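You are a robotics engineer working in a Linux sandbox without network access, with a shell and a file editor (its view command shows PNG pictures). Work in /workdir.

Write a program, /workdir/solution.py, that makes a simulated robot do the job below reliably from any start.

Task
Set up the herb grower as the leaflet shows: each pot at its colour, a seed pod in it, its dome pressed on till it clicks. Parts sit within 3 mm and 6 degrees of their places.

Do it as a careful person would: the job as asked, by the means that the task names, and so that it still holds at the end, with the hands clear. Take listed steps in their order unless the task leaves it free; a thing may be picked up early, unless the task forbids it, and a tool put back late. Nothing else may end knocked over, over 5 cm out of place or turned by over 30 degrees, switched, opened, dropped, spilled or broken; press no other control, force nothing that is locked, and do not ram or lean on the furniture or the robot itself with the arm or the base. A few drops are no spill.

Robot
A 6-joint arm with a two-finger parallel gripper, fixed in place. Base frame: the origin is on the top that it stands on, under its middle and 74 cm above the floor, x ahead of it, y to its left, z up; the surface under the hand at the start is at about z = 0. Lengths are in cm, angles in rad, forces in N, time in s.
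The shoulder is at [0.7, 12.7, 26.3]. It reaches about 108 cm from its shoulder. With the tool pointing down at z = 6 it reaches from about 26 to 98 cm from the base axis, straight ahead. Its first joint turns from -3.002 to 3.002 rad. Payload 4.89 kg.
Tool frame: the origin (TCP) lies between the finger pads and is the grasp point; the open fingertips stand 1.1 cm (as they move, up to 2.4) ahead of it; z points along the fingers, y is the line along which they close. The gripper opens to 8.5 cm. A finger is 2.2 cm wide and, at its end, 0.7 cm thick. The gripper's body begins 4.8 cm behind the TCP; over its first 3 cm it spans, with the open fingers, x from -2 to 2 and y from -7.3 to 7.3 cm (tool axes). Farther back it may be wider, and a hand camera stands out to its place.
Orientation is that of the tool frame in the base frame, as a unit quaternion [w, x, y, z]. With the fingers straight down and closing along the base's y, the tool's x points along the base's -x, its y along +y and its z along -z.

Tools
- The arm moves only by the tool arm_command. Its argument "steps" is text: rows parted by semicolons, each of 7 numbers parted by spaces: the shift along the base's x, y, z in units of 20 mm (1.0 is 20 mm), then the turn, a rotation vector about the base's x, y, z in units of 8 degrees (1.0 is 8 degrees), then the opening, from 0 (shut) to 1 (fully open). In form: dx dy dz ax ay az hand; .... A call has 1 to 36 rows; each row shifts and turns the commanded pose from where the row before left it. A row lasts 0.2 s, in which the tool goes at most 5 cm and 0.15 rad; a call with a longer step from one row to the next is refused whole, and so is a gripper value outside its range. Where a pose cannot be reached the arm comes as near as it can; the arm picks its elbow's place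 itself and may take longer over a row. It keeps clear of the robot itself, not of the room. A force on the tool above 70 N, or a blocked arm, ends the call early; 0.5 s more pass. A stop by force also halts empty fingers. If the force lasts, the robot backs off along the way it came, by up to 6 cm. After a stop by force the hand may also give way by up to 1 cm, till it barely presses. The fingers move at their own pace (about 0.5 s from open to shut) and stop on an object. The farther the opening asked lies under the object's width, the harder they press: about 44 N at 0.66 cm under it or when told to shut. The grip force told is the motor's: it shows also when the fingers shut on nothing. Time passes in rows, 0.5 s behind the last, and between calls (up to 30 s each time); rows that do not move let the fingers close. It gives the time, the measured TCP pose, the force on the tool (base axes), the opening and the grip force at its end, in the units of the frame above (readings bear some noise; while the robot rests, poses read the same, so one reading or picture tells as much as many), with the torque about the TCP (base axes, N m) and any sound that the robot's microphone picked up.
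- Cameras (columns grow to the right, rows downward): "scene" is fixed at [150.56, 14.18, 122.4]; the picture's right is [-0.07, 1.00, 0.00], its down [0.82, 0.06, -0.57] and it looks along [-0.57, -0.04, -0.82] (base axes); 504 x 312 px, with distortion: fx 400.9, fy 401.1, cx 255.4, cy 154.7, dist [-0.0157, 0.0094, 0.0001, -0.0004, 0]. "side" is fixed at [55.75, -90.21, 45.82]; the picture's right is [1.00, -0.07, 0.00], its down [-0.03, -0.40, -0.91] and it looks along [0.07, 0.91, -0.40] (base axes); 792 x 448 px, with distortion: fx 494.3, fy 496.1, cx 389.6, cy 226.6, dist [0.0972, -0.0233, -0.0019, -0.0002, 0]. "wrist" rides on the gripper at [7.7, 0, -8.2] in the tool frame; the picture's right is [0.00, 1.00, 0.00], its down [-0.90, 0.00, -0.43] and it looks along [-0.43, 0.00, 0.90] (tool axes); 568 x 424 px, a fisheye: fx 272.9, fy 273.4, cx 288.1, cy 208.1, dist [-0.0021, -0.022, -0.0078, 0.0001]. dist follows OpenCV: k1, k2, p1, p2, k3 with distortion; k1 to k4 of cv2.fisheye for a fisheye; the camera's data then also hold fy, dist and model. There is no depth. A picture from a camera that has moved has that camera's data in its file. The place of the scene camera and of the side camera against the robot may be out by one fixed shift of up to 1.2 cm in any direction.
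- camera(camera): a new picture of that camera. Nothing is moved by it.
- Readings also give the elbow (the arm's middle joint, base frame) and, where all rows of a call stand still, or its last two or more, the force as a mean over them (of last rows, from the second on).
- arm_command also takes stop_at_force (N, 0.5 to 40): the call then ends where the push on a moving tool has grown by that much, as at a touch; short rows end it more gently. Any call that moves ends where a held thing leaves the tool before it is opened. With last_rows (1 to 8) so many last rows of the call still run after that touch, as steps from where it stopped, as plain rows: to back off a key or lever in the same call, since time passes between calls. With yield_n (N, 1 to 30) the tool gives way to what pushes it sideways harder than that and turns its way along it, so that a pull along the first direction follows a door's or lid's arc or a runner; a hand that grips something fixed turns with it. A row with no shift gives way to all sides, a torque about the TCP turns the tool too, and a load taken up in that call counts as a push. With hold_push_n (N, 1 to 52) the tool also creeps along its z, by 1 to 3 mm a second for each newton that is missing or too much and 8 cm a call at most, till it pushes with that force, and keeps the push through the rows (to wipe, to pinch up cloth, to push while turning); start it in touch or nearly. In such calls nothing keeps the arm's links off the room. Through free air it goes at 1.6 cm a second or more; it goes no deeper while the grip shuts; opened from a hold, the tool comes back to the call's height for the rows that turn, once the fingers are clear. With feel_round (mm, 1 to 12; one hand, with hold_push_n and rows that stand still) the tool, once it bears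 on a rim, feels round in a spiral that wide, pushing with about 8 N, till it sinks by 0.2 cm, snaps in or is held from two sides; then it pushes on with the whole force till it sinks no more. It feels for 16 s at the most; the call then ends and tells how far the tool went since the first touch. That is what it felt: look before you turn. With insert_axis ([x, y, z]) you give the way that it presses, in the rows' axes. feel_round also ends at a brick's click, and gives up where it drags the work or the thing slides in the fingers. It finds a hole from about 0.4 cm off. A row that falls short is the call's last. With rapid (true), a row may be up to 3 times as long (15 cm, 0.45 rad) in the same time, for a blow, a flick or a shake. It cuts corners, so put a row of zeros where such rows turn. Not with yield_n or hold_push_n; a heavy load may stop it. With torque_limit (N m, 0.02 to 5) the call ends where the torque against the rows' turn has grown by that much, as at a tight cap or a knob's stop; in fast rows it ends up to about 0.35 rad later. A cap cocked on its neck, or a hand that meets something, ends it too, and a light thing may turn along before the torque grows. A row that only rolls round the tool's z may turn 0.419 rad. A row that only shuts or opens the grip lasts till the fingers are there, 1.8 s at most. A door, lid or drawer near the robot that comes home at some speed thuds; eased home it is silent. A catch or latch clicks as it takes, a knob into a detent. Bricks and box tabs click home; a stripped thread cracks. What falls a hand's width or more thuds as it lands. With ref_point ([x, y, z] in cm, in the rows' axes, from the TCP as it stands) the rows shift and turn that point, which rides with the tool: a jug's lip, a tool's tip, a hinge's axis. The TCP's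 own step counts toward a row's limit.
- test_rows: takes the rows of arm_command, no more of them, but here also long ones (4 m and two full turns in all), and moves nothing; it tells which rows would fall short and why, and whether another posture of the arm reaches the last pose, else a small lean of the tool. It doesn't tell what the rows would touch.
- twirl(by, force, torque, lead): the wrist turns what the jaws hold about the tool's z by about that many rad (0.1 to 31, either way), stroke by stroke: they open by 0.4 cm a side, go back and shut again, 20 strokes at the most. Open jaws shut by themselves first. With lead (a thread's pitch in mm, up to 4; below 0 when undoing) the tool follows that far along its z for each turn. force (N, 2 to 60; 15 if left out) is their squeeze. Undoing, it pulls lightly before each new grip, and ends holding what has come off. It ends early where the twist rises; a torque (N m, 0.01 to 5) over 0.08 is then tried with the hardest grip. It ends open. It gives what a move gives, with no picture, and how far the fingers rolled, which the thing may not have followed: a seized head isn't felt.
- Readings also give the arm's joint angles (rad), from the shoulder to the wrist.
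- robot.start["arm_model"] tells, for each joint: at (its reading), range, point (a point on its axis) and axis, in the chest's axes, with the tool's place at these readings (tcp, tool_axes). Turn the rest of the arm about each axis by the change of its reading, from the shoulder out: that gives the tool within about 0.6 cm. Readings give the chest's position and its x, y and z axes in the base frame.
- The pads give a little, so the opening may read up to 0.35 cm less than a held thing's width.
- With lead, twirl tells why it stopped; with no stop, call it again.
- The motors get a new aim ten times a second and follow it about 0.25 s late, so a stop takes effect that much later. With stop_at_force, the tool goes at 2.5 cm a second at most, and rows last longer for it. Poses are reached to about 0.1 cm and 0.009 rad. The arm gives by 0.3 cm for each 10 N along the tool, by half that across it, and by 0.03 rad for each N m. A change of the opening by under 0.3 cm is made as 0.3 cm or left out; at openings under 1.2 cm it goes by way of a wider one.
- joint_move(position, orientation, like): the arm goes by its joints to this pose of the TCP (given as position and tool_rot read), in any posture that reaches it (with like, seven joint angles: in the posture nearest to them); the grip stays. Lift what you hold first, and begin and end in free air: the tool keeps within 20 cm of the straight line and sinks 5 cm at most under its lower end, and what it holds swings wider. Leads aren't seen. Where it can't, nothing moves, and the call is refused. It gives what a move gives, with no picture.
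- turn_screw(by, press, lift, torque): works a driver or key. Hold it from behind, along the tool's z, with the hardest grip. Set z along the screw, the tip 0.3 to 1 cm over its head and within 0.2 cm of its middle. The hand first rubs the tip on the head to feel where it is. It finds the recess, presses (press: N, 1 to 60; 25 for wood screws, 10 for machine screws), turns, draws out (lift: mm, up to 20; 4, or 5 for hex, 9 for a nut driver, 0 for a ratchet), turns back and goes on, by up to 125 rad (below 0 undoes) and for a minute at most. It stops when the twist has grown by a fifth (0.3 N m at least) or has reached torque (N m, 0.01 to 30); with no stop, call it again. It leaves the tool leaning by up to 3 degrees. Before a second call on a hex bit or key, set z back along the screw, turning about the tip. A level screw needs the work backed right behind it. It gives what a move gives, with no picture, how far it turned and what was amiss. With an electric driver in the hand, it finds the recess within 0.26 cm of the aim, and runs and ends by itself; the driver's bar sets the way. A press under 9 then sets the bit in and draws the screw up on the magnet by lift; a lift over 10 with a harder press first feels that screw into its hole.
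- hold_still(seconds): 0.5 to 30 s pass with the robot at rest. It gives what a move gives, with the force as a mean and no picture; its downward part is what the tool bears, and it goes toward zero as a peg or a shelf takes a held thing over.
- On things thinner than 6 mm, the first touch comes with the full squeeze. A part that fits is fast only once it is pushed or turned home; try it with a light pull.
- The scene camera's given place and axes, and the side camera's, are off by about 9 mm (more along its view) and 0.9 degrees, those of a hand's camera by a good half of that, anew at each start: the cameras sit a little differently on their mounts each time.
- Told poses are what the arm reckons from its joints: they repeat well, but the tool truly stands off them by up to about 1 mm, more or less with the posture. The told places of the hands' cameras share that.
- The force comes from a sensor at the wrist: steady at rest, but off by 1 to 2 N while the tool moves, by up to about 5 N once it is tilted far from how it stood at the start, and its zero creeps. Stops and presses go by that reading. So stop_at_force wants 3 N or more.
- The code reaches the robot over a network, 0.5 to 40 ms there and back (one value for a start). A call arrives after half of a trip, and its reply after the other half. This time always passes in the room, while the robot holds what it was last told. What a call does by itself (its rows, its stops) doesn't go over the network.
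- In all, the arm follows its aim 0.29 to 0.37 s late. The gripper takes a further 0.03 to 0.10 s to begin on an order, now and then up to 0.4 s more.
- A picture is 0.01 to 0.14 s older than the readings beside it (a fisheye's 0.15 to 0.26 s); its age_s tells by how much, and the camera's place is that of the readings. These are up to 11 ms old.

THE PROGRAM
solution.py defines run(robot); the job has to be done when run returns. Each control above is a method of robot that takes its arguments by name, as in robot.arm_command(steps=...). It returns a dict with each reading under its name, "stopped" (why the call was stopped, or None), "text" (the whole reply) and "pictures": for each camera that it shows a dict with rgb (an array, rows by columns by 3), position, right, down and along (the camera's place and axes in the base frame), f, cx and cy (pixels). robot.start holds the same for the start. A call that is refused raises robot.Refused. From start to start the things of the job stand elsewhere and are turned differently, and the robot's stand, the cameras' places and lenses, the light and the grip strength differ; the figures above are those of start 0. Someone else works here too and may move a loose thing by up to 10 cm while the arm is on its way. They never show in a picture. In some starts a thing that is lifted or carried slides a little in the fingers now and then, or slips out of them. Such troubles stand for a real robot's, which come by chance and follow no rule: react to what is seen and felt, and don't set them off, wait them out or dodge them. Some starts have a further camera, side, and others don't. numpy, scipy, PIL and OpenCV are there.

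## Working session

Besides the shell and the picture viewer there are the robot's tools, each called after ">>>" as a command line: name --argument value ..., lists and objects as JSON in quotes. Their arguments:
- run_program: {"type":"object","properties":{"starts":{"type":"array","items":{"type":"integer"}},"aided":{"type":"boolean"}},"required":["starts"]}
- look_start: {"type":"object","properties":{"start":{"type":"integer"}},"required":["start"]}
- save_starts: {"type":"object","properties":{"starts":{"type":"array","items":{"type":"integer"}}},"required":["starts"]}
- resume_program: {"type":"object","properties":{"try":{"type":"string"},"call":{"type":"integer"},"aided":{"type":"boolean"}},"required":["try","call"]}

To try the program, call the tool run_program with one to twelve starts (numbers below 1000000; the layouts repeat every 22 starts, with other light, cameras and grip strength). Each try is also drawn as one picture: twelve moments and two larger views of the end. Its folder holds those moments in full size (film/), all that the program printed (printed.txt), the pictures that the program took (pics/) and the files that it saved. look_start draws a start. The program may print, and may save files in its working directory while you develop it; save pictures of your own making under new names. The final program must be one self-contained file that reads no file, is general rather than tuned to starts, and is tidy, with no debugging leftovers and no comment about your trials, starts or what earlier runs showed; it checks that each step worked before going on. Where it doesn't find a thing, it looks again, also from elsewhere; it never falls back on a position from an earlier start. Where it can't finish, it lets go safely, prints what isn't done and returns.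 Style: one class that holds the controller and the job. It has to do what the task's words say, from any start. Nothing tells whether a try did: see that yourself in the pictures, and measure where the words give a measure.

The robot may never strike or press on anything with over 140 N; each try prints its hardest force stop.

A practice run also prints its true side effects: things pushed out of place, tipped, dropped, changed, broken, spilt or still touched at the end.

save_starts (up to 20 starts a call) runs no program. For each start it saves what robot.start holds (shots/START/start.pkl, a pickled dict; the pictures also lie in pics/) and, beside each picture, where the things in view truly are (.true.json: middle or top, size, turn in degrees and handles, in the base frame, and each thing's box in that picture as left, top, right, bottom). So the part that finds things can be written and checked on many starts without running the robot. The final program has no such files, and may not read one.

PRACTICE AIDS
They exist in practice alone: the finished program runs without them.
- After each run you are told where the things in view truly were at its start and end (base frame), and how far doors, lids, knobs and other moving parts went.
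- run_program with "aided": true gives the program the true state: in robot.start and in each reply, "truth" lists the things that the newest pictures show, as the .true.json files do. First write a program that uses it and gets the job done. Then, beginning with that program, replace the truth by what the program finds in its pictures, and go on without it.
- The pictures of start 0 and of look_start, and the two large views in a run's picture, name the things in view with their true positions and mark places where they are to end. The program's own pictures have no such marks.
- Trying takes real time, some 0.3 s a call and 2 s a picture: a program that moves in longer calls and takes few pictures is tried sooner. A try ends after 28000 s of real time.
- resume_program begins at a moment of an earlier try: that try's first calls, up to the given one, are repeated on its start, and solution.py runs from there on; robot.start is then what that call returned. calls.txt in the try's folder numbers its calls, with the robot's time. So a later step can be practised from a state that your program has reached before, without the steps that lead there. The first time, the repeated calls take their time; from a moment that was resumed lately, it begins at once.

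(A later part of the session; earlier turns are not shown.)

View /workdir/runs/033_start528/film.png

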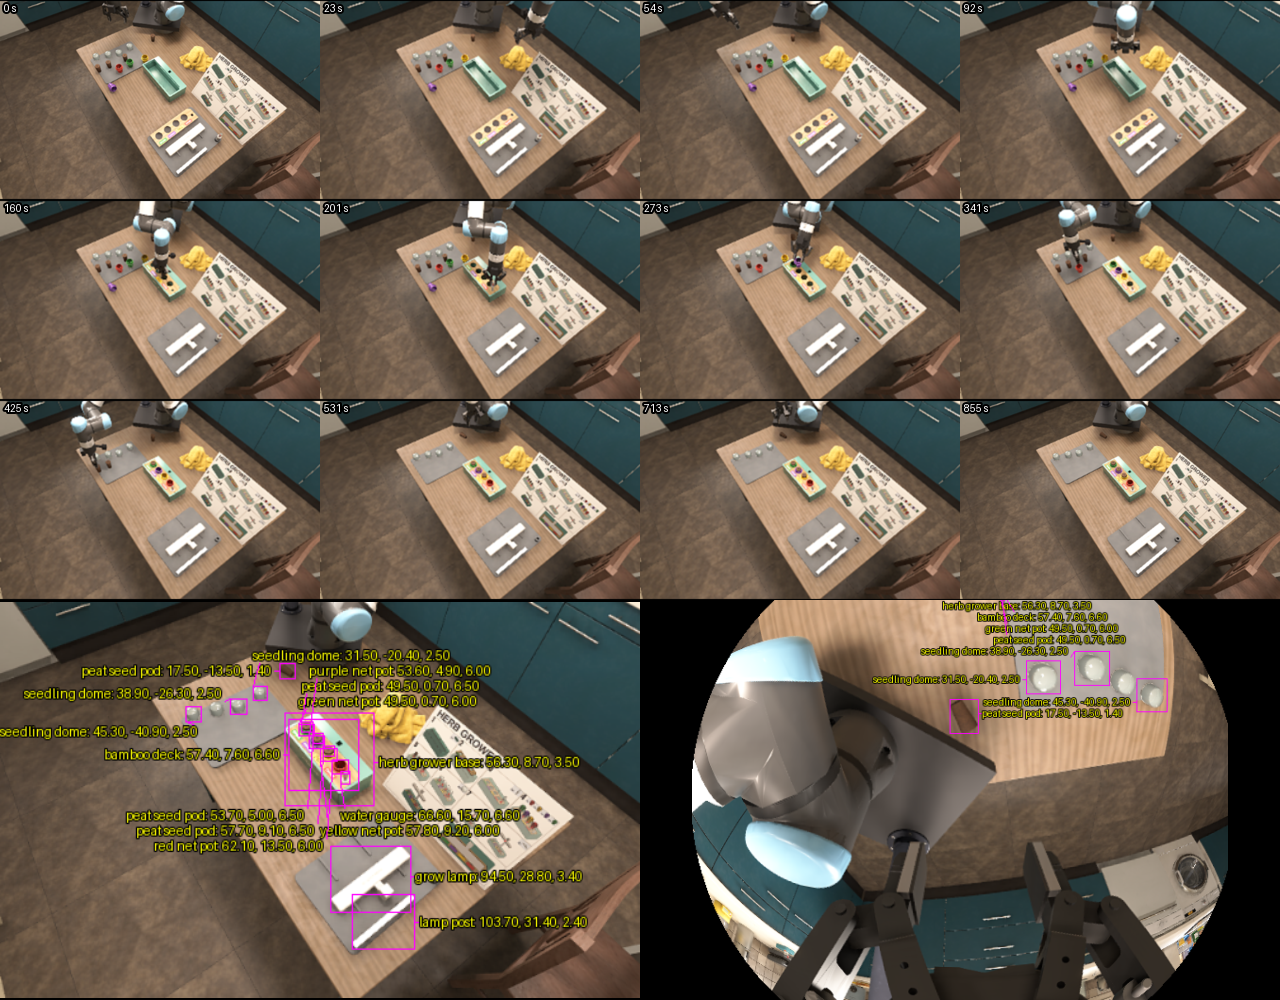

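```bash
cd /workdir && cat src/g_job.py
```

```text
    # ------------------------------------------------------------ choosing how to hold a part

    def ways(self, part, frame, tool_on_part, openings, rolls=(0,), need=LEAST_ROOM):
        """Each tool pose that holds a part at this pose and has the room it needs to come and go, with its cost."""
        if len(part.kind.twins) > 1 and abs(frame[2, 2]) < 0.9:
            frame = pose(frame[:3, 3], axes(frame[:3, 2], Z))
        floor = np.clip(lowest(part.shape, frame), 0, MAT_TOP)
        ways = []
        for twin in part.kind.twins:
            for roll in rolls:
                tool = frame @ twin @ pose(rotation=turn(Z * roll)) @ tool_on_part
                if tool[2, 2] > -0.25 or abs(tool[2, 1]) > 0.35 + abs(roll):
                    continue
                path = [tool, backed(tool, 2), backed(tool, 7), shifted(tool, 3 * Z)]
                room = self.clearance(path, hand_balls(max(openings)), [part], floor)
                if room > need:
                    room = min(room, self.clearance([tool], hand_balls(min(openings)), [part], floor))
                failures = sum(np.all(np.array(distance(tool, other)) < (2, 0.4)) for other in self.shunned)
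                if room > need and failures < 2:
                    cost = self.strain(tool) + 3 * abs(roll) + 2 * abs(tool[2, 1]) - min(room, 1.2) + 2 * failures
                    ways.append(Record(cost=cost, tool=tool, frame=frame @ twin, twin=twin))
        return ways

    def ways_to_put(self, part, hold, tool_on_part, targets, need=LEAST_ROOM):
        """Each way to bring a part that is held so to any of the targets, the cheapest first."""
        found = []
        for place in targets:
            frame = shifted(place.pose, hold.drop * Z * (place.rim is not None))
            for way in self.ways(part, frame, tool_on_part, (hold.width, hold.width + part.kind.release), need=need):
                way.cost, way.target = way.cost + place.cost, place
                if place.rim is not None:
                    eye = shifted(way.tool, part.kind.depth * Z) @ self.camera_in_tool
                    way.cost += sum(hidden_by(other.shape, other.pose, place.rim[None] + 0.2 * Z, eye[:3, 3], 0)[0]
                                    for other in without(self.built, [part]))
                found.append(way)
        return sorted(found, key=lambda way: way.cost)

    def ways_from_hand(self, targets):
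        """Each way to bring the held part to the targets. It never sits quite as planned, so a graze may have to do."""
        load = self.held, self.held.hold, inverse(self.held.in_hand)
        return self.ways_to_put(*load, targets) or self.ways_to_put(*load, targets, -0.3)

    def plan(self, part, frame, grips, targets):
        """The best way to take a part at this pose so that it can be brought to one of the targets, or None."""
        best = None
        for hold in grips:
            takes = self.ways(part, frame, hold.pose, (hold.width, hold.opening), hold.rolls)
            puts = takes and self.ways_to_put(part, hold, hold.pose, targets)
            if puts:
                take = min(takes, key=lambda way: way.cost)
                cost = hold.cost + take.cost + puts[0].cost
                if best is None or cost < best.cost:
                    best = Record(cost=cost, part=part, hold=hold, tool=take.tool)
        return best

    @staticmethod
    def seat_target(step):
        return target(step.support.pose @ step.place, rim=apply(step.support.pose, step.rim))

    def stopovers(self, part, step):
        """Poses on bare table in which a part can be laid down, and what it costs to fit it from there."""
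        points, room = bare_spots(self.overview, self.table, self.outline, self.stock + without(self.things, [part]))
        cells = np.argwhere(room > 2.5)[::7]
        remoteness = np.abs(np.linalg.norm((points[tuple(cells.T)] - self.shoulder)[:, :2], axis=1) - 65)
        targets = []
        for rest in part.kind.rests if len(cells) else ():
            for yaw in np.arange(8 if rest.period else 1) * np.pi / 4:
                frame = pose(rotation=turn(Z * yaw)) @ rest.pose
                frame = shifted(frame, -centre_of(part.kind.shape, frame) * (1, 1, 0))
                covered = cells[:, None] + np.round(apply(frame, part.kind.shape.skin)[:, :2] / CELL).astype(int)
                least = room[tuple(np.clip(covered, 0, np.array(room.shape) - 1).T)].min(0)
                merit = np.minimum(least, 3) - remoteness / 20
                best = merit.argmax()
                frame = shifted(frame, points[tuple(cells[best])])
                onward = least[best] > 0.7 and self.plan(part, frame, part.kind.grips, [self.seat_target(step)])
                if onward:
                    targets.append(target(frame, onward.cost - merit[best]))
        if part.kind.name == "dome" and part.pose[2, 2] < 0:
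            targets += [tipped for upright in targets for tipped in tipped_targets(upright)]
        return targets

    # ------------------------------------------------------------ taking a part and letting it go

    def holding(self):
        """Whether the part taken is still between the fingers."""
        return self.squeeze > 3 and self.gap < self.held.hold.width + 0.8

    def take(self, plan):
        """Take a part as planned, and tell whether it came along."""
        part, hold, tool = plan.part, plan.hold, plan.tool
        self.opening = hold.opening
        if not self.travel(backed(plan.tool, 7)):
            self.shunned.append(plan.tool)
            return False
        views = []
        for back, pace in ((3, 0.5), (0, 0.3)):
            views.append(self.picture())
            if not self.track(part, views):
                print(f"The {part.kind.name} is no longer where it was seen.")
                self.follow([backed(plan.tool, 7)], 1.5)
                self.lose(part)
                return False
            ways = self.ways(part, part.pose, hold.pose, (hold.width, hold.opening), hold.rolls)
            ways = [way.tool for way in ways if np.all(np.array(distance(way.tool, tool)) < (1.5, 0.35))]
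            if not ways:
                return False
            tool = min(ways, key=lambda way: distance(way, tool)[1])
            stopped = self.follow([backed(tool, back + 2.5), backed(tool, back)], (0.5, pace), stop_at_force=5)
            if distance(self.tool, backed(tool, back))[0] > 0.5:
                self.shunned.append(plan.tool)
                self.follow([backed(tool, 7)], 1.5)
                return False
        if stopped:
            self.follow([shifted(self.tool, 0.25 * Z)])
        part.in_hand = part.as_taken = self.centred_in_hand(hold, inverse(self.tool) @ tool)
        part.taken_at, part.upward = self.tool, self.tool[2, :3]
        self.set_fingers(hold.shut)
        self.held, part.shape, part.hold = part, part.kind.shape, hold
        if self.holding():
            self.follow([shifted(self.tool, max(3, part.kind.depth + 0.5) * Z)], 0.8)
        else:
            self.shunned.append(plan.tool)
        return self.holding()

    @staticmethod
    def centred_in_hand(hold, miss):
        """How a part sits in the hand that misses its grip by this much; the closing fingers centre it."""
        return pose(miss[:3, 3] * (1, 0, 1)) @ inverse(hold.pose)

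    def let_go(self):
        """Open the fingers a little and draw them back from the part."""
        if not self.holding():
            print(f"The {self.held.kind.name} has slipped out of the fingers.")
        part, self.held = self.held, None
        part.pose = self.tool @ part.in_hand
        self.set_fingers(max(part.hold.width, self.gap) + part.kind.release)
        self.follow([backed(self.tool, 6)], 1.5)

    def lay_down(self, targets):
        """Set the held part down on the table at the best of these poses, and look how it lies."""
        part = self.held
        for way in self.ways_from_hand(targets)[:4]:
            above, *approach = [shifted(way.tool, offset) for offset in way.target.approach]
            if self.holding() and self.travel(above):
                self.follow(approach, (0.3, 0.12), stop_at_force=way.target.force)
                self.let_go()
                self.lose(part)
                return

    def put_back(self):
        """Set the held part down where it was taken or, if the way there is barred, below the hand."""
        part = self.held
        if self.holding():
            self.travel(shifted(part.taken_at, (part.kind.depth + 3) * Z))
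        if self.holding():
            bottom = lowest(part.shape, self.tool @ part.in_hand)
            self.follow([shifted(self.tool, -(bottom + 0.3) * Z)], 0.2, stop_at_force=4)
        self.let_go()

    # ------------------------------------------------------------ fitting a part

    def insert(self, step):
        """Bring the held part into its seat, and tell whether it went in. If not, it is lifted well clear."""
        part = self.held
        ways = self.ways_from_hand([self.seat_target(step)])
        if not ways:
            return False
        above = shifted(ways[0].tool, (part.kind.depth - part.hold.drop + 5) * Z)
        if not self.travel(above):
            if self.holding():
                self.shunned.append(ways[0].tool)
            return False
        if self.lower_in(step, ways[0].twin):
            return True
        self.follow([shifted(self.tool, max(0, above[2, 3] - self.tool[2, 3]) * Z)], 1.0)
        return False

    def lower_in(self, step, twin):
        """Lower the held part from above its seat. Where it meets the rim, the hand has felt how high the part
        hangs; it looks again and tries a little aside."""
        part, depth, drop = self.held, self.held.kind.depth, self.held.hold.drop
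        aside, slides, stuck = np.zeros(3), SLIDES, False

        def goal(height):
            return shifted(seat @ twin @ inverse(part.in_hand), aside + height * Z)

        def look():
            view = self.picture()
            if not self.holding():
                return None
            self.track_held(view, slides)
            return self.track_seat(view, step)

        seat = look()
        if seat is None:
            return False
        self.follow([goal(depth + 3.5), goal(depth + 0.8)], 0.45, stop_at_force=4)
        for aside in PROBES:
            seat = look()
            if seat is None:
                return False
            self.hover(goal(depth + 0.6))
            self.clicked = False
            stopped = self.follow([goal(max(depth - 0.8, -0.5))], 0.12, stop_at_force=4)
            if not stopped or self.tool[2, 3] < goal(depth - 0.45)[2, 3]:
                path = [goal(drop)] if drop else [goal(min(0.4, depth - 0.8)), goal(-0.6)]
                self.follow(path, (0.25, 0.12)[:len(path)], stop_at_force=10)
            height = self.tool[2, 3] - goal(0)[2, 3]
            past_rim = (self.tool @ part.as_taken)[2, 3] - seat[2, 3] < depth - 0.6
            self.note("height", height, aside)
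            if not self.holding():
                return False
            if height < drop + max(0.4, (depth - drop) / 3) or (past_rim and stuck):
                return True
            if not past_rim:
                frame = self.tool @ (part.in_hand if height > depth - 0.45 else part.as_taken)
                part.in_hand = inverse(self.tool) @ shifted(frame, (seat[2, 3] + depth - frame[2, 3]) * Z)
                slides = (0,)
            stuck = past_rim
            self.follow([shifted(self.tool, (goal(depth + 0.6)[2, 3] - self.tool[2, 3]) * Z)], 0.5)
        return False

    def seated(self, part, step):
        """Look whether a part that has left the hand sits in its seat, from elsewhere too if that is in doubt."""
        name, seat, others = part.kind.name, step.support.pose @ step.place, without(self.things, [part])
        play = 0.8 if name == "lamp" else 0.4  # the lamp's weight leans the post in its socket
        trials = [(shifted(seat, rise * Z), 0.12 * bool(rise)) for rise in (0, 0.6, 1.2)]
        slack, spreads = (0.15, 0.15, 0.05, 0.03, 0.03, 0.02), (3.1, 2, 1.3, 0.9)
        views = [self.picture()]
        for more in (name == "post", True):
            if more:
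                views += self.look_at(centre_of(part.shape, seat), AROUND[1:], 0.6, 26, count=2)
            found = best_fit(part.shape, trials, views, slack, spreads, others)
            part.pose = found.pose
            self.note("seated", found, seat, paint(part, views, self.table, others))
            there = (found.score > 0.3 and paint(part, views, self.table, others) > 0.04 if part.shape.round
                     else found.score > (0.6 if name == "deck" else 0.4))
            offset = (found.pose - seat)[:3, 3]
            if there and abs(offset[2]) < 0.4 and np.linalg.norm(offset) < play and found.pose[2, 2] > 0.995:
                lean = 0.01 if name == "post" else 0.001
                snug = (0.07, 0.07, 0.005, lean, lean, 0.01)
                part.pose = fit(part.shape, seat, views, snug, spreads[1:], others).pose
                return True
        if not there:
            self.lose(part)
        return False

    def touch(self, part, point):
        """Bring the closed fingertips down on this point of a part, and tell whether they met it."""
        top = apply(part.pose, point) + (fingertip(0) + 0.7) * Z
        tools = [pose(top, axes(-Z, heading(angle))) for angle in np.arange(12) * np.pi / 6]
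        tools = [tool for tool in tools if self.clearance([tool], hand_balls(0), [part]) > 0.5]
        tools.sort(key=lambda tool: distance(tool, self.tool)[1] + self.strain(tool))
        self.opening = 0.0
        if not tools or not self.travel(shifted(tools[0], 3 * Z)):
            return False
        self.hover(pose(top, self.tool[:3, :3]))
        if self.follow([shifted(self.tool, -1.6 * Z)], 0.15, stop_at_force=8) or self.clicked:
            return True
        self.follow([shifted(self.tool, 5 * Z)], 1.5)
        self.lose(part)
        return False

    def press(self, dome):
        """Press on a dome, harder and harder, and tell whether it clicked."""
        if not self.touch(dome, DOME_HEIGHT * Z):
            return False
        for force in (20, 30, 40):
            if not self.clicked:
                self.follow([shifted(self.tool, -2 * Z)], 0.15, stop_at_force=force)
        if not self.clicked:
            self.follow([self.tool] * 10, hold_push_n=52)
        self.follow([shifted(self.tool, 4 * Z)], 1.5)
        return self.clicked

    def make_fast(self, part, step):
        """Press a dome home, or the lamp's cap, which can jam short of its seat. Tell whether the part is home now."""
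        if part.kind.name == "dome":
            return self.clicked or self.press(part)
        if part.kind.name != "lamp":
            return True
        if not self.touch(part, np.array([*LAMP_CAP, CAP_HEIGHT])):
            return False
        self.follow([shifted(self.tool, -1.5 * Z)], 0.15, stop_at_force=12)
        self.follow([shifted(self.tool, 1.5 * Z), shifted(self.tool, 6 * Z)], (0.3, 1.5))
        return self.seated(part, step)

    def fetch(self, step):
        """Get a part for this step into the hand, laying it down elsewhere first where that is needed to fit it."""
        loose = without(self.known(step.name), self.built)
        if not loose:
            self.search(step.name)
            if not without(self.known(step.name), self.built):
                raise RuntimeError(f"no {step.name} was found")
            return False
        plans = [self.plan(part, part.pose, part.kind.grips, [self.seat_target(step)]) for part in loose]
        if any(plans):
            return self.take(min(filter(None, plans), key=lambda plan: plan.cost))
        for part in loose:
            targets = [place for place in self.stopovers(part, step)
                       if distance(place.pose, part.pose)[0] > 2 or place.pose[:3, 2] @ part.pose[:3, 2] < 0.9]
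            plan = self.plan(part, part.pose, part.kind.grips + part.kind.moving_grips, targets)
            if plan:
                if self.take(plan):
                    self.lay_down(targets)
                return False
        self.shunned = []
        self.lose(loose[0])
        return False

    def free_hand(self, step):
        """Lay down what the hand still holds; look for what it has lost."""
        part = self.held
        if part and self.holding():
            self.follow([self.raised(self.tool, self.carried(), 14)], 1.5)
            self.lay_down(self.stopovers(part, step))
        if self.held:
            self.put_back()
            self.lose(part)

    def install(self, name, support, place):
        """Fit a part of this kind at a place on its support, and return it."""
        item = self.kinds[name]
        rim = np.array(place) + (LAMP_CAP + (item.depth,) if name == "lamp" else item.depth * Z)
        step = Record(name=name, support=support, place=pose(place), rim=rim, extent=20 if name == "deck" else 8)
        for _ in range(TRIES):
            if self.fetch(step):
                part = self.held
                fitted = self.insert(step)
                if not fitted and self.holding():
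                    self.find_base()
                    fitted = self.insert(step)
                over_seat = np.linalg.norm((self.tool @ part.in_hand - support.pose @ step.place)[:2, 3]) < 2
                if fitted or (over_seat and not self.holding()):
                    self.let_go()
                    if self.seated(part, step) and self.make_fast(part, step):
                        self.built.append(part)
                        return part
            self.free_hand(step)
        raise RuntimeError(f"the {name} could not be fitted")

    # ------------------------------------------------------------ the job

    def work(self):
        self.take_stock()
        colours = self.read_labels()
        deck = self.install("deck", self.base, (0, -1.5, 6.2))
        self.install("gauge", deck, (*GAUGE_HOLE, 0.8 - 4.95))
        pots = [self.install(name, deck, (*hole, 0.8 - 3.58)) for name, hole in zip(colours, DECK_HOLES)]
        for pot in pots:
            self.install("pod", pot, (0, 0, 0.38))
        for pot in pots:
            self.install("dome", pot, (0, 0, 3.9))
        post = self.install("post", self.base, (*SOCKET, 7 - SOCKET_DEPTH))
        self.install("lamp", post, (-LAMP_CAP[0], -LAMP_CAP[1], POST_LENGTH - CAP_DEPTH))

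    def leave(self):
        """Set down whatever is still held, and lift the hand clear."""
        if self.held:
            self.put_back()
        self.follow([self.raised(self.tool, self.carried(), 36)])

    def not_done(self):
        """The parts that are not fitted yet."""
        fitted = [part.kind.name for part in self.built]
        return [name for name, item in self.kinds.items() if item.grips for _ in range(item.count - fitted.count(name))]

    def note(self, *words):
        pass


def run(robot):
    gardener = Gardener(robot)
    try:
        gardener.work()
        print("The herb grower is set up.")
    except Exception as trouble:
        print(f"Stopped: {trouble}. Not fitted: {', '.join(gardener.not_done())}.")
    finally:
        gardener.leave()
```

```bash
cd /workdir && cat src/e_arm.py; cat pl.py; python3 pl.py 033_start528 470 900
```

```text
# ---------------------------------------------------------------- the controller and the job

SURVEY = ((28, 30, 0.2), (28, -15, 0.2), (28, -60, 0.2), (48, -52, 0.25), (48, -24, 0.25), (48, 4, 0.25),
          (48, 32, 0.25), (72, 30, 0.45), (72, 8, 0.45), (72, -14, 0.45))  # camera: radius, azimuth (degrees), pitch
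SWINGS = (0, -11, 11)  # degrees by which further surveys are turned
AROUND = (0, 1.2, -1.2, 0.7, -0.7, 1.7, -1.7, 0.35, -0.35)  # directions to look from, turned from the radial one
PROBES = [np.zeros(3)] * 3 + [0.06 * np.sqrt(k + 1) * heading(2.4 * k) for k in range(14)]  # a spiral round a seat
SLIDES = (0, 0.4, 0.8, 1.3, 1.8, 2.3, 2.8)  # how far a part may have slid down between the fingers
REACH = 109  # how far from the first joint a part can still be taken
LEAST_ROOM = 0.03  # how near the fingers may be planned to come to other things
NUDGED = 10  # how far someone else may have moved a loose part
TRIES = 8  # how often a part is taken up before the job is given up


class Gardener:
    """Sets up the herb grower in the leaflet's order, with the hand camera as its eye."""

    def __init__(self, robot):
        self.robot = robot
        self.opening = FULL_GAP
        self.mount = np.eye(4)
        self.kinds = kit()
        self.stand = obstacle("stand", stand_shape(), pose(), 0.5)
        self.things, self.stock, self.built, self.overview, self.shunned = [], [], [], [], []
        self.base = self.table = self.outline = self.held = self.post_axis = None
        self.clicked = False
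        self.read(robot.start)
        self.learn_arm(robot.start)

    # ------------------------------------------------------------ the arm's geometry

    def learn_arm(self, start):
        model = start["arm_model"]
        points, spins = np.array(model["point"]), np.array(model["axis"])
        side = spins[1]
        in_plane = points - np.outer(points @ side, side)
        self.shoulder = points[0] + start["chest position"]
        self.upper_arm = np.linalg.norm(in_plane[3] - in_plane[1])
        self.forearm = np.linalg.norm(in_plane[4] - in_plane[3])
        self.side_step = (points[5] - points[0]) @ side
        self.wrist_step = (points[5] - points[6]) @ spins[5]
        self.hand_length = (model["tcp"] - points[5]) @ spins[6]
        self.limits = np.delete(np.array(model["range"]), 2, 0) + (0.06, -0.06)
        self.limits[2, 0], self.limits[4], self.limits[5] = 0.2, (0.35, np.pi - 0.35), (-3, 3)
        self.camera_in_tool = inverse(self.tool) @ told_pose(start["pictures"]["wrist"])

    def joints(self, frame):
        """The joint angles for a tool pose in the elbow-up posture, or None if it is out of reach."""
        x_axis, z_axis = frame[:3, 0], frame[:3, 2]
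        wrist = frame[:3, 3] - self.hand_length * z_axis - self.shoulder
        spread = np.hypot(wrist[0], wrist[1])
        if spread < self.side_step + 4:
            return None
        pan = bearing(wrist) - np.arcsin(self.side_step / spread)
        out, side = heading(pan), heading(pan + np.pi / 2)
        slope = np.arctan2(-z_axis[2], z_axis @ out)
        link = np.sin(slope) * out + np.cos(slope) * Z
        bend = wrist - self.wrist_step * link
        radius, height = bend @ out, bend[2]
        cosine = (radius ** 2 + height ** 2 - self.upper_arm ** 2 - self.forearm ** 2) / (
            2 * self.upper_arm * self.forearm)
        if abs(cosine) > 1:
            return None
        elbow = np.arccos(cosine)
        lift = np.arctan2(radius, height) - np.arctan2(self.forearm * np.sin(elbow),
                                                       self.upper_arm + self.forearm * cosine)
        angles = np.array([pan, lift, elbow, lift + elbow + np.pi / 2 - slope, np.arccos(np.clip(z_axis @ side, -1, 1)),
                           np.arctan2(frame[:3, 1] @ link, -x_axis @ link)])
        return angles if np.all((angles > self.limits[:, 0]) & (angles < self.limits[:, 1])) else None

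    def forward(self, angles):
        """The tool pose for these joint angles, and balls (centre, radius) that cover the forearm and the wrist."""
        pan, lift, elbow, pitch, swing, roll = angles
        out, side = heading(pan), heading(pan + np.pi / 2)
        slope = lift + elbow + np.pi / 2 - pitch
        upper, lower, link = (np.sin(a) * out + np.cos(a) * Z for a in (lift, lift + elbow, slope))
        z_axis = np.sin(swing) * np.cross(side, link) + np.cos(swing) * side
        x_axis = -np.cos(roll) * link - np.sin(roll) * np.cross(z_axis, link)
        end = self.shoulder + self.upper_arm * upper + self.forearm * lower
        bend = end + self.side_step * side
        tcp = bend + self.wrist_step * link + self.hand_length * z_axis
        centres = [end - 20 * lower, end - 10 * lower, end, (end + bend) / 2, bend, bend + self.wrist_step * link / 2]
        return (pose(tcp, np.column_stack([x_axis, np.cross(z_axis, x_axis), z_axis])),
                np.column_stack([centres, np.full(len(centres), 5.5)]))

    def clearance(self, frames, balls, but=(), floor=MAT_TOP):
        """How near the hand (these balls) and the arm come to anything at these tool poses; -inf if out of reach.
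        The fingers may come as low as floor."""
        postures = [self.joints(frame) for frame in frames]
        if any(angles is None for angles in postures):
            return -np.inf
        hand = np.vstack([np.column_stack([apply(frame, balls[:, :3]), balls[:, 3]]) for frame in frames])
        whole = np.vstack([hand] + [self.forward(angles)[1] for angles in postures])
        least = min(5.0, np.min(whole[:, 2] - whole[:, 3] - np.where(whole[:, 3] < 1.2, floor, MAT_TOP)))
        for other in [self.stand] + without(self.things, but):
            near = hand if other is self.stand else whole
            near = near[np.linalg.norm(near[:, :3] - other.pose[:3, 3], axis=1) - near[:, 3] < other.shape.reach + 5]
            if len(near):
                gaps = other.shape.field(apply(inverse(other.pose), near[:, :3])) - near[:, 3]
                least = min(least, gaps.min() - other.kind.margin)
        return least

    def strain(self, frame):
        """How awkward a tool pose is for the arm."""
        angles = self.joints(frame)
        return (angle_between(frame[:3, 2], -Z) + 0.08 * angles[5] ** 2 + 4 * max(0, 0.6 - angles[2])
                + 3 * max(0, angles[2] - 2.55) + 2 * max(0, abs(angles[4] - np.pi / 2) - 0.8))

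    def carried(self):
        """Balls that cover the hand and what it holds, with room for that to slide."""
        balls = hand_balls(max(self.gap, self.opening))
        if self.held:
            skin = apply(self.held.in_hand, self.held.shape.skin)
            balls = np.vstack([balls, np.column_stack([skin, np.full(len(skin), 1.5)])])
        return balls

    # ------------------------------------------------------------ moving

    def read(self, reply):
        w, x, y, z = reply["tool_rot"]
        self.tool = pose(reply["position"], Rotation.from_quat([x, y, z, w]).as_matrix())
        self.gap, self.squeeze = reply["finger_gap"], reply["gripper_force"]
        sounds = " ".join(words for words in reply.get("text", "").splitlines() if words.startswith("heard"))
        self.clicked = self.clicked or "snap" in sounds or "click" in sounds

    def rows(self, path, pace):
        """Rows that lead from where the tool stands through these poses; pace is the longest step on each leg."""
        rows, last = [], self.tool
        for frame, step in zip(path, np.broadcast_to(pace, len(path))):
            shift, spin = frame[:3, 3] - last[:3, 3], turn_vector(frame[:3, :3] @ last[:3, :3].T)
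            count = int(max(np.linalg.norm(shift) / step, np.linalg.norm(spin) / (0.035 * step)) + 0.999) or 1
            numbers = [*(shift / 2 / count), *(np.degrees(spin) / 8 / count), self.opening / FULL_GAP]
            rows += [" ".join(f"{number:.5f}" for number in numbers)] * count
            last = frame
        return rows

    def follow(self, path, pace=4.0, **options):
        """Pass through these poses. Returns why the move was stopped, or None."""
        rows = self.rows(path, pace)
        for first in range(0, len(rows), 36):
            reply = self.robot.arm_command(steps=";".join(rows[first:first + 36]), **options)
            self.read(reply)
            if reply["stopped"]:
                return reply["stopped"]
        return None

    def hover(self, goal):
        """Come down on a pose nearby. The arm ignores tiny steps, so each correction ends in a short stroke."""
        for _ in range(3):
            if self.follow([shifted(goal, 0.5 * Z), goal], (0.5, 0.17), stop_at_force=6):
                return
            if np.linalg.norm((self.tool - goal)[:2, 3]) < 0.03 and distance(self.tool, goal)[1] < 0.005:
                return

    def set_fingers(self, opening):
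        self.opening = float(np.clip(opening, 0, FULL_GAP))
        self.follow([self.tool] * 2)

    def sweep(self, start, end):
        """Tool poses on the way from one pose to another when all joints turn evenly."""
        first, last = self.joints(start), self.joints(end)
        if first is None or last is None:
            return [end]
        fine = [self.forward(first + part * (last - first))[0] for part in np.linspace(0, 1, 7)]
        length = max(np.max(np.array(distance(a, b)) / (3.9, 0.135)) for a, b in zip(fine, fine[1:]))
        parts = np.linspace(0, 1, int(6 * length) + 2)[1:-1]
        return [self.forward(first + part * (last - first))[0] for part in parts] + [end]

    def raised(self, frame, balls, height):
        """This pose, lifted till nothing of the hand is lower than height, and drawn in where that is out of reach."""
        bottom = np.min(apply(frame, balls[:, :3])[:, 2] - balls[:, 3])
        lifted = shifted(frame, Z * max(0, height - bottom))
        inwards = unit((self.shoulder - frame[:3, 3]) * (1, 1, 0))
        for step in (0, 2, 4, 6, 9, 12, 16, -3, -6, -10):
            if self.joints(shifted(lifted, step * inwards)) is not None:
                return shifted(lifted, step * inwards)
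        return lifted

    def route(self, goal):
        """The lowest way up, across and down to the goal that keeps clear of everything, or None."""
        balls, but = self.carried(), [self.held]
        ends = [self.clearance([end], balls, but) for end in (self.tool, goal)]
        if ends[1] == -np.inf:
            return None
        shift, spin = distance(self.tool, goal)
        if shift < 5 and spin < 0.3 and self.clearance(self.sweep(self.tool, goal), balls, but) > min(*ends, 2) - 0.3:
            return [goal]
        ways = []
        for height in range(12, 42, 3):
            top, over = self.raised(self.tool, balls, height), self.raised(goal, balls, height)
            legs = [self.sweep(self.tool, top), self.sweep(top, over), self.sweep(over, goal)]
            needs = (min(ends[0], 2) - 0.3, 2, min(ends[1], 2) - 0.3)
            lack = max(need - self.clearance(leg, balls, but) for leg, need in zip(legs, needs))
            ways.append((lack, [frame for leg in legs for frame in leg]))
            if lack <= 0:
                break
        lack, way = min(ways, key=lambda entry: entry[0])
        if lack > 1.2:
            return None
        return self.lowered(way, balls) if self.held else way

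    def lowered(self, way, balls):
        """The same way as low as the things below it allow, so that a part that slips has not far to fall."""
        loose = [self.base] + [part for part in without(self.things, self.built + [self.held]) if part.kind.grips]
        frames, heights = [self.tool] + way, []
        for frame in frames:
            hand = apply(frame, balls[:, :3])
            low = hand[hand[:, 2] < hand[:, 2].min() + 6, :2]
            level = max([2] + [highest(part.shape, part.pose) for part in loose
                               if cdist(low, apply(part.pose, part.shape.skin)[:, :2]).min() < NUDGED + 2])
            spare, sink = np.min(hand[:, 2] - balls[:, 3]) - level, 0
            while sink + 1 <= spare and self.clearance([shifted(frame, -(sink + 1) * Z)], balls, [self.held]) > 1.2:
                sink += 1
            heights.append(frame[2, 3] - sink)
        heights[0], heights[-1] = self.tool[2, 3], way[-1][2, 3]
        progress = np.cumsum([0] + [np.linalg.norm((a - b)[:2, 3]) for a, b in zip(frames, way)])
        slopes = np.max(np.array(heights) - np.abs(progress[:, None] - progress), 1)
        frames = [shifted(frame, min(0, height - frame[2, 3]) * Z) for frame, height in zip(frames, slopes)]
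        return [frame for last, frame in zip(frames, frames[1:-1]) if max(distance(last, frame)) > 0.02] + way[-1:]

    def travel(self, goal):
        """Go to a pose through free air, and tell whether the tool got there."""
        way = self.route(goal)
        return way is not None and not self.follow(way, 2.5 if self.held else 4.0) and distance(self.tool, goal)[0] < 1

import json,glob,numpy as np,sys
fs=sorted(glob.glob(f'runs/{sys.argv[1]}/pics/*wrist.json'),key=lambda f:int(f.split('/')[-1].split('_')[0]))
cams=[l.split() for l in open(f'runs/{sys.argv[1]}/calls.txt') if l.split()[-1]=='camera']
fs=fs[len(fs)-len(cams):]
a,b=float(sys.argv[2]),float(sys.argv[3])
for c,f in zip(cams,fs):
    if a<=float(c[1])<=b:
        d=json.load(open(f)); print('c%s t%.0f #%s'%(c[0],float(c[1]),f.split('/')[-1][:-11]),'%.0f,%.0f,%.0f'%tuple(d['position']),end=' | ')
c270 t481 #306 50,9,28 | c273 t485 #309 50,9,24 | c282 t500 #319 50,9,25 | c285 t505 #322 22,-6,23 | c288 t509 #325 20,-5,20 | c292 t515 #329 21,21,26 | c295 t518 #332 30,11,32 | c299 t534 #337 31,-5,21 | c302 t546 #340 27,2,31 | c305 t553 #343 4,-27,32 | c309 t562 #348 34,-4,32 | c312 t581 #351 31,-6,21 | c315 t592 #355 27,2,31 | c318 t600 #358 4,-27,32 | c322 t608 #362 34,-4,32 | c325 t625 #366 31,-6,21 | c328 t637 #369 27,2,31 | c331 t644 #372 4,-27,32 | c335 t653 #376 34,-4,32 | c339 t671 #381 31,-6,22 | c342 t682 #384 27,2,32 | c345 t689 #387 4,-27,32 | c349 t698 #391 34,-4,32 | c353 t716 #396 31,-6,22 | c356 t728 #399 28,2,31 | c359 t735 #402 4,-27,32 | c363 t743 #406 34,-4,32 | c366 t760 #410 31,-6,21 | c369 t772 #413 28,2,31 | c372 t779 #416 4,-27,32 | c376 t788 #420 34,-4,32 | c379 t804 #424 31,-6,21 | c382 t814 #427 27,2,31 | c385 t821 #430 4,-27,32 | c389 t830 #434 34,-4,32 | c393 t848 #439 31,-6,22 |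 
```

```bash
cd /workdir && sed -n 278,302p runs/033_start528/calls.txt | cut -c1-200; python3 - <<'EOF'
import cv2,numpy as np
r='runs/033_start528/pics/'
ims=[cv2.imread(r+'%03d_wrist.png'%n) for n in (11,322,325,329,332,337)]
cv2.imwrite('v/m.png',np.vstack([np.hstack(ims[:3]),np.hstack(ims[3:])]))
EOF
ls runs/033_start528/pics | sed -n 1,12p; ls runs/033_start528; grep -n "def stand_shape" -A14 src/b_parts.py; grep -n "def hand_balls" -B3 -A28 src/*.py
```

```text
278 495.8 s arm_command
279 497.1 s arm_command
280 498.5 s arm_command
281 499.5 s hold_still
282 499.5 s camera
283 503.8 s arm_command
284 504.8 s hold_still
285 504.9 s camera
286 507.5 s arm_command
287 508.6 s hold_still
288 508.6 s camera
289 510.6 s arm_command
290 514.0 s arm_command
291 515.1 s hold_still
292 515.1 s camera
293 517.1 s arm_command
294 518.1 s hold_still
295 518.1 s camera
296 531.1 s arm_command
297 532.5 s arm_command
298 533.5 s hold_still
299 533.5 s camera
300 545.0 s arm_command
301 546.0 s hold_still
302 546.0 s camera
000_scene.json
000_scene.png
000_side.json
000_side.png
000_wrist.json
000_wrist.png
005_wrist.json
005_wrist.png
008_wrist.json
008_wrist.png
012_wrist.json
012_wrist.png
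calls.txt
film
film.png
pics
printed.txt
solution.py
25:def stand_shape():
26-    """The plate and the column that the arm is mounted on."""
27-    plate = rectangle(25, 17, -10, -4)
28-    return solid([prism(plate, 0, 10.6, cell=0.2), prism(circle(8.5, 6), 0, 34, cell=0.2)],
29-                 block_edges(plate, 0, 10.6, 2))
30-
31-
32-# ---------------------------------------------------------------- the kit and what else stands on the table
33-
34-DECK_HOLES = [(-10.5 + 6 * k, 0.8) for k in range(4)]
35-GAUGE_HOLE = (12.2, -0.8)
36-LABEL_ROW = -2.9
37-SOCKET, SOCKET_DEPTH = (0.0, 4.6), 3.5
38-LAMP_CAP, CAP_DEPTH, CAP_HEIGHT = (0.0, 3.1), 3.0, 3.6
39-POST_LENGTH, DOME_HEIGHT = 20.0, 3.4
src/b_parts.py-10-    return np.sqrt(5.7 ** 2 - (gap / 2 - 0.5) ** 2) - 3.25
src/b_parts.py-11-
src/b_parts.py-12-
src/b_parts.py:13:def hand_balls(gap):
src/b_parts.py-14-    """Balls (centre, radius) that cover the hand and its camera, in the tool's axes."""
src/b_parts.py-15-    half, tip = gap / 2, fingertip(gap)
src/b_parts.py-16-    finger = [(x, half + 0.35, tip - back, 0.35) for x in (-0.8, 0, 0.8) for back in (0.3, 1, 1.8, 2.6, 3.4)]
src/b_parts.py-17-    finger += [(x, half + 0.85, tip - back, 0.5) for x in (-0.35, 0.35) for back in (1.3, 2.2, 3.1)]
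src/b_parts.py-18-    finger += [(x, half + out, tip - back, 1.1) for x in (-0.8, 0.8) for out, back in ((1.2, 4.7), (2.1, 5.6))]
src/b_parts.py-19-    finger += [(x, y, -6.3, 1.4) for x in (-0.6, 0.6) for y in (1, 2.8, 4.2 + 0.2 * gap)]
src/b_parts.py-20-    body = [(0, 0, -11, 3.9), (0, 0, -14.5, 3.9), (0, 0, -19, 4.3), (0, 0, -24, 5.5), (-4.3, 0, -9, 1.8)]
src/b_parts.py-21-    camera = [(8.5, -1.5, -10, 2.6), (8.5, 1.5, -10, 2.6), (5, 0, -12, 2.2)]
src/b_parts.py-22-    return np.vstack([finger, np.array(finger) * (1, -1, 1, 1), body, camera])
src/b_parts.py-23-
src/b_parts.py-24-
src/b_parts.py-25-def stand_shape():
src/b_parts.py-26-    """The plate and the column that the arm is mounted on."""
src/b_parts.py-27-    plate = rectangle(25, 17, -10, -4)
src/b_parts.py-28-    return solid([prism(plate, 0, 10.6, cell=0.2), prism(circle(8.5, 6), 0, 34, cell=0.2)],
src/b_parts.py-29-                 block_edges(plate, 0, 10.6, 2))
src/b_parts.py-30-
src/b_parts.py-31-
src/b_parts.py-32-# ---------------------------------------------------------------- the kit and what else stands on the table
src/b_parts.py-33-
src/b_parts.py-34-DECK_HOLES = [(-10.5 + 6 * k, 0.8) for k in range(4)]
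src/b_parts.py-35-GAUGE_HOLE = (12.2, -0.8)
src/b_parts.py-36-LABEL_ROW = -2.9
src/b_parts.py-37-SOCKET, SOCKET_DEPTH = (0.0, 4.6), 3.5
src/b_parts.py-38-LAMP_CAP, CAP_DEPTH, CAP_HEIGHT = (0.0, 3.1), 3.0, 3.6
src/b_parts.py-39-POST_LENGTH, DOME_HEIGHT = 20.0, 3.4
src/b_parts.py-40-MAT_TOP, RAIL_TOP = 0.8, 1.6
src/b_parts.py-41-FLOORS = (0.0, MAT_TOP, RAIL_TOP, 7.0)[ WARN:0@0.007] global loadsave.cpp:275 findDecoder imread_('runs/033_start528/pics/011_wrist.png'): can't open/read file: check file path/integrity
Traceback (most recent call last):
  File "<stdin>", line 4, in <module>
ValueError: all the input arrays must have same number of dimensions, but the array at index 0 has 1 dimension(s) and the array at index 1 has 3 dimension(s)
```

View /workdir/v/m.png

```text
The path /workdir/v/m.png does not exist. Please provide a valid path.
```

```bash
cd /workdir && python3 - <<'EOF'
import cv2,numpy as np
r='runs/033_start528/pics/'
ims=[cv2.imread(r+'%03d_wrist.png'%n) for n in (8,322,325,329,332,337)]
cv2.imwrite('v/m.png',np.vstack([np.hstack(ims[:3]),np.hstack(ims[3:])]))
EOF
```

```text
(no output)
```

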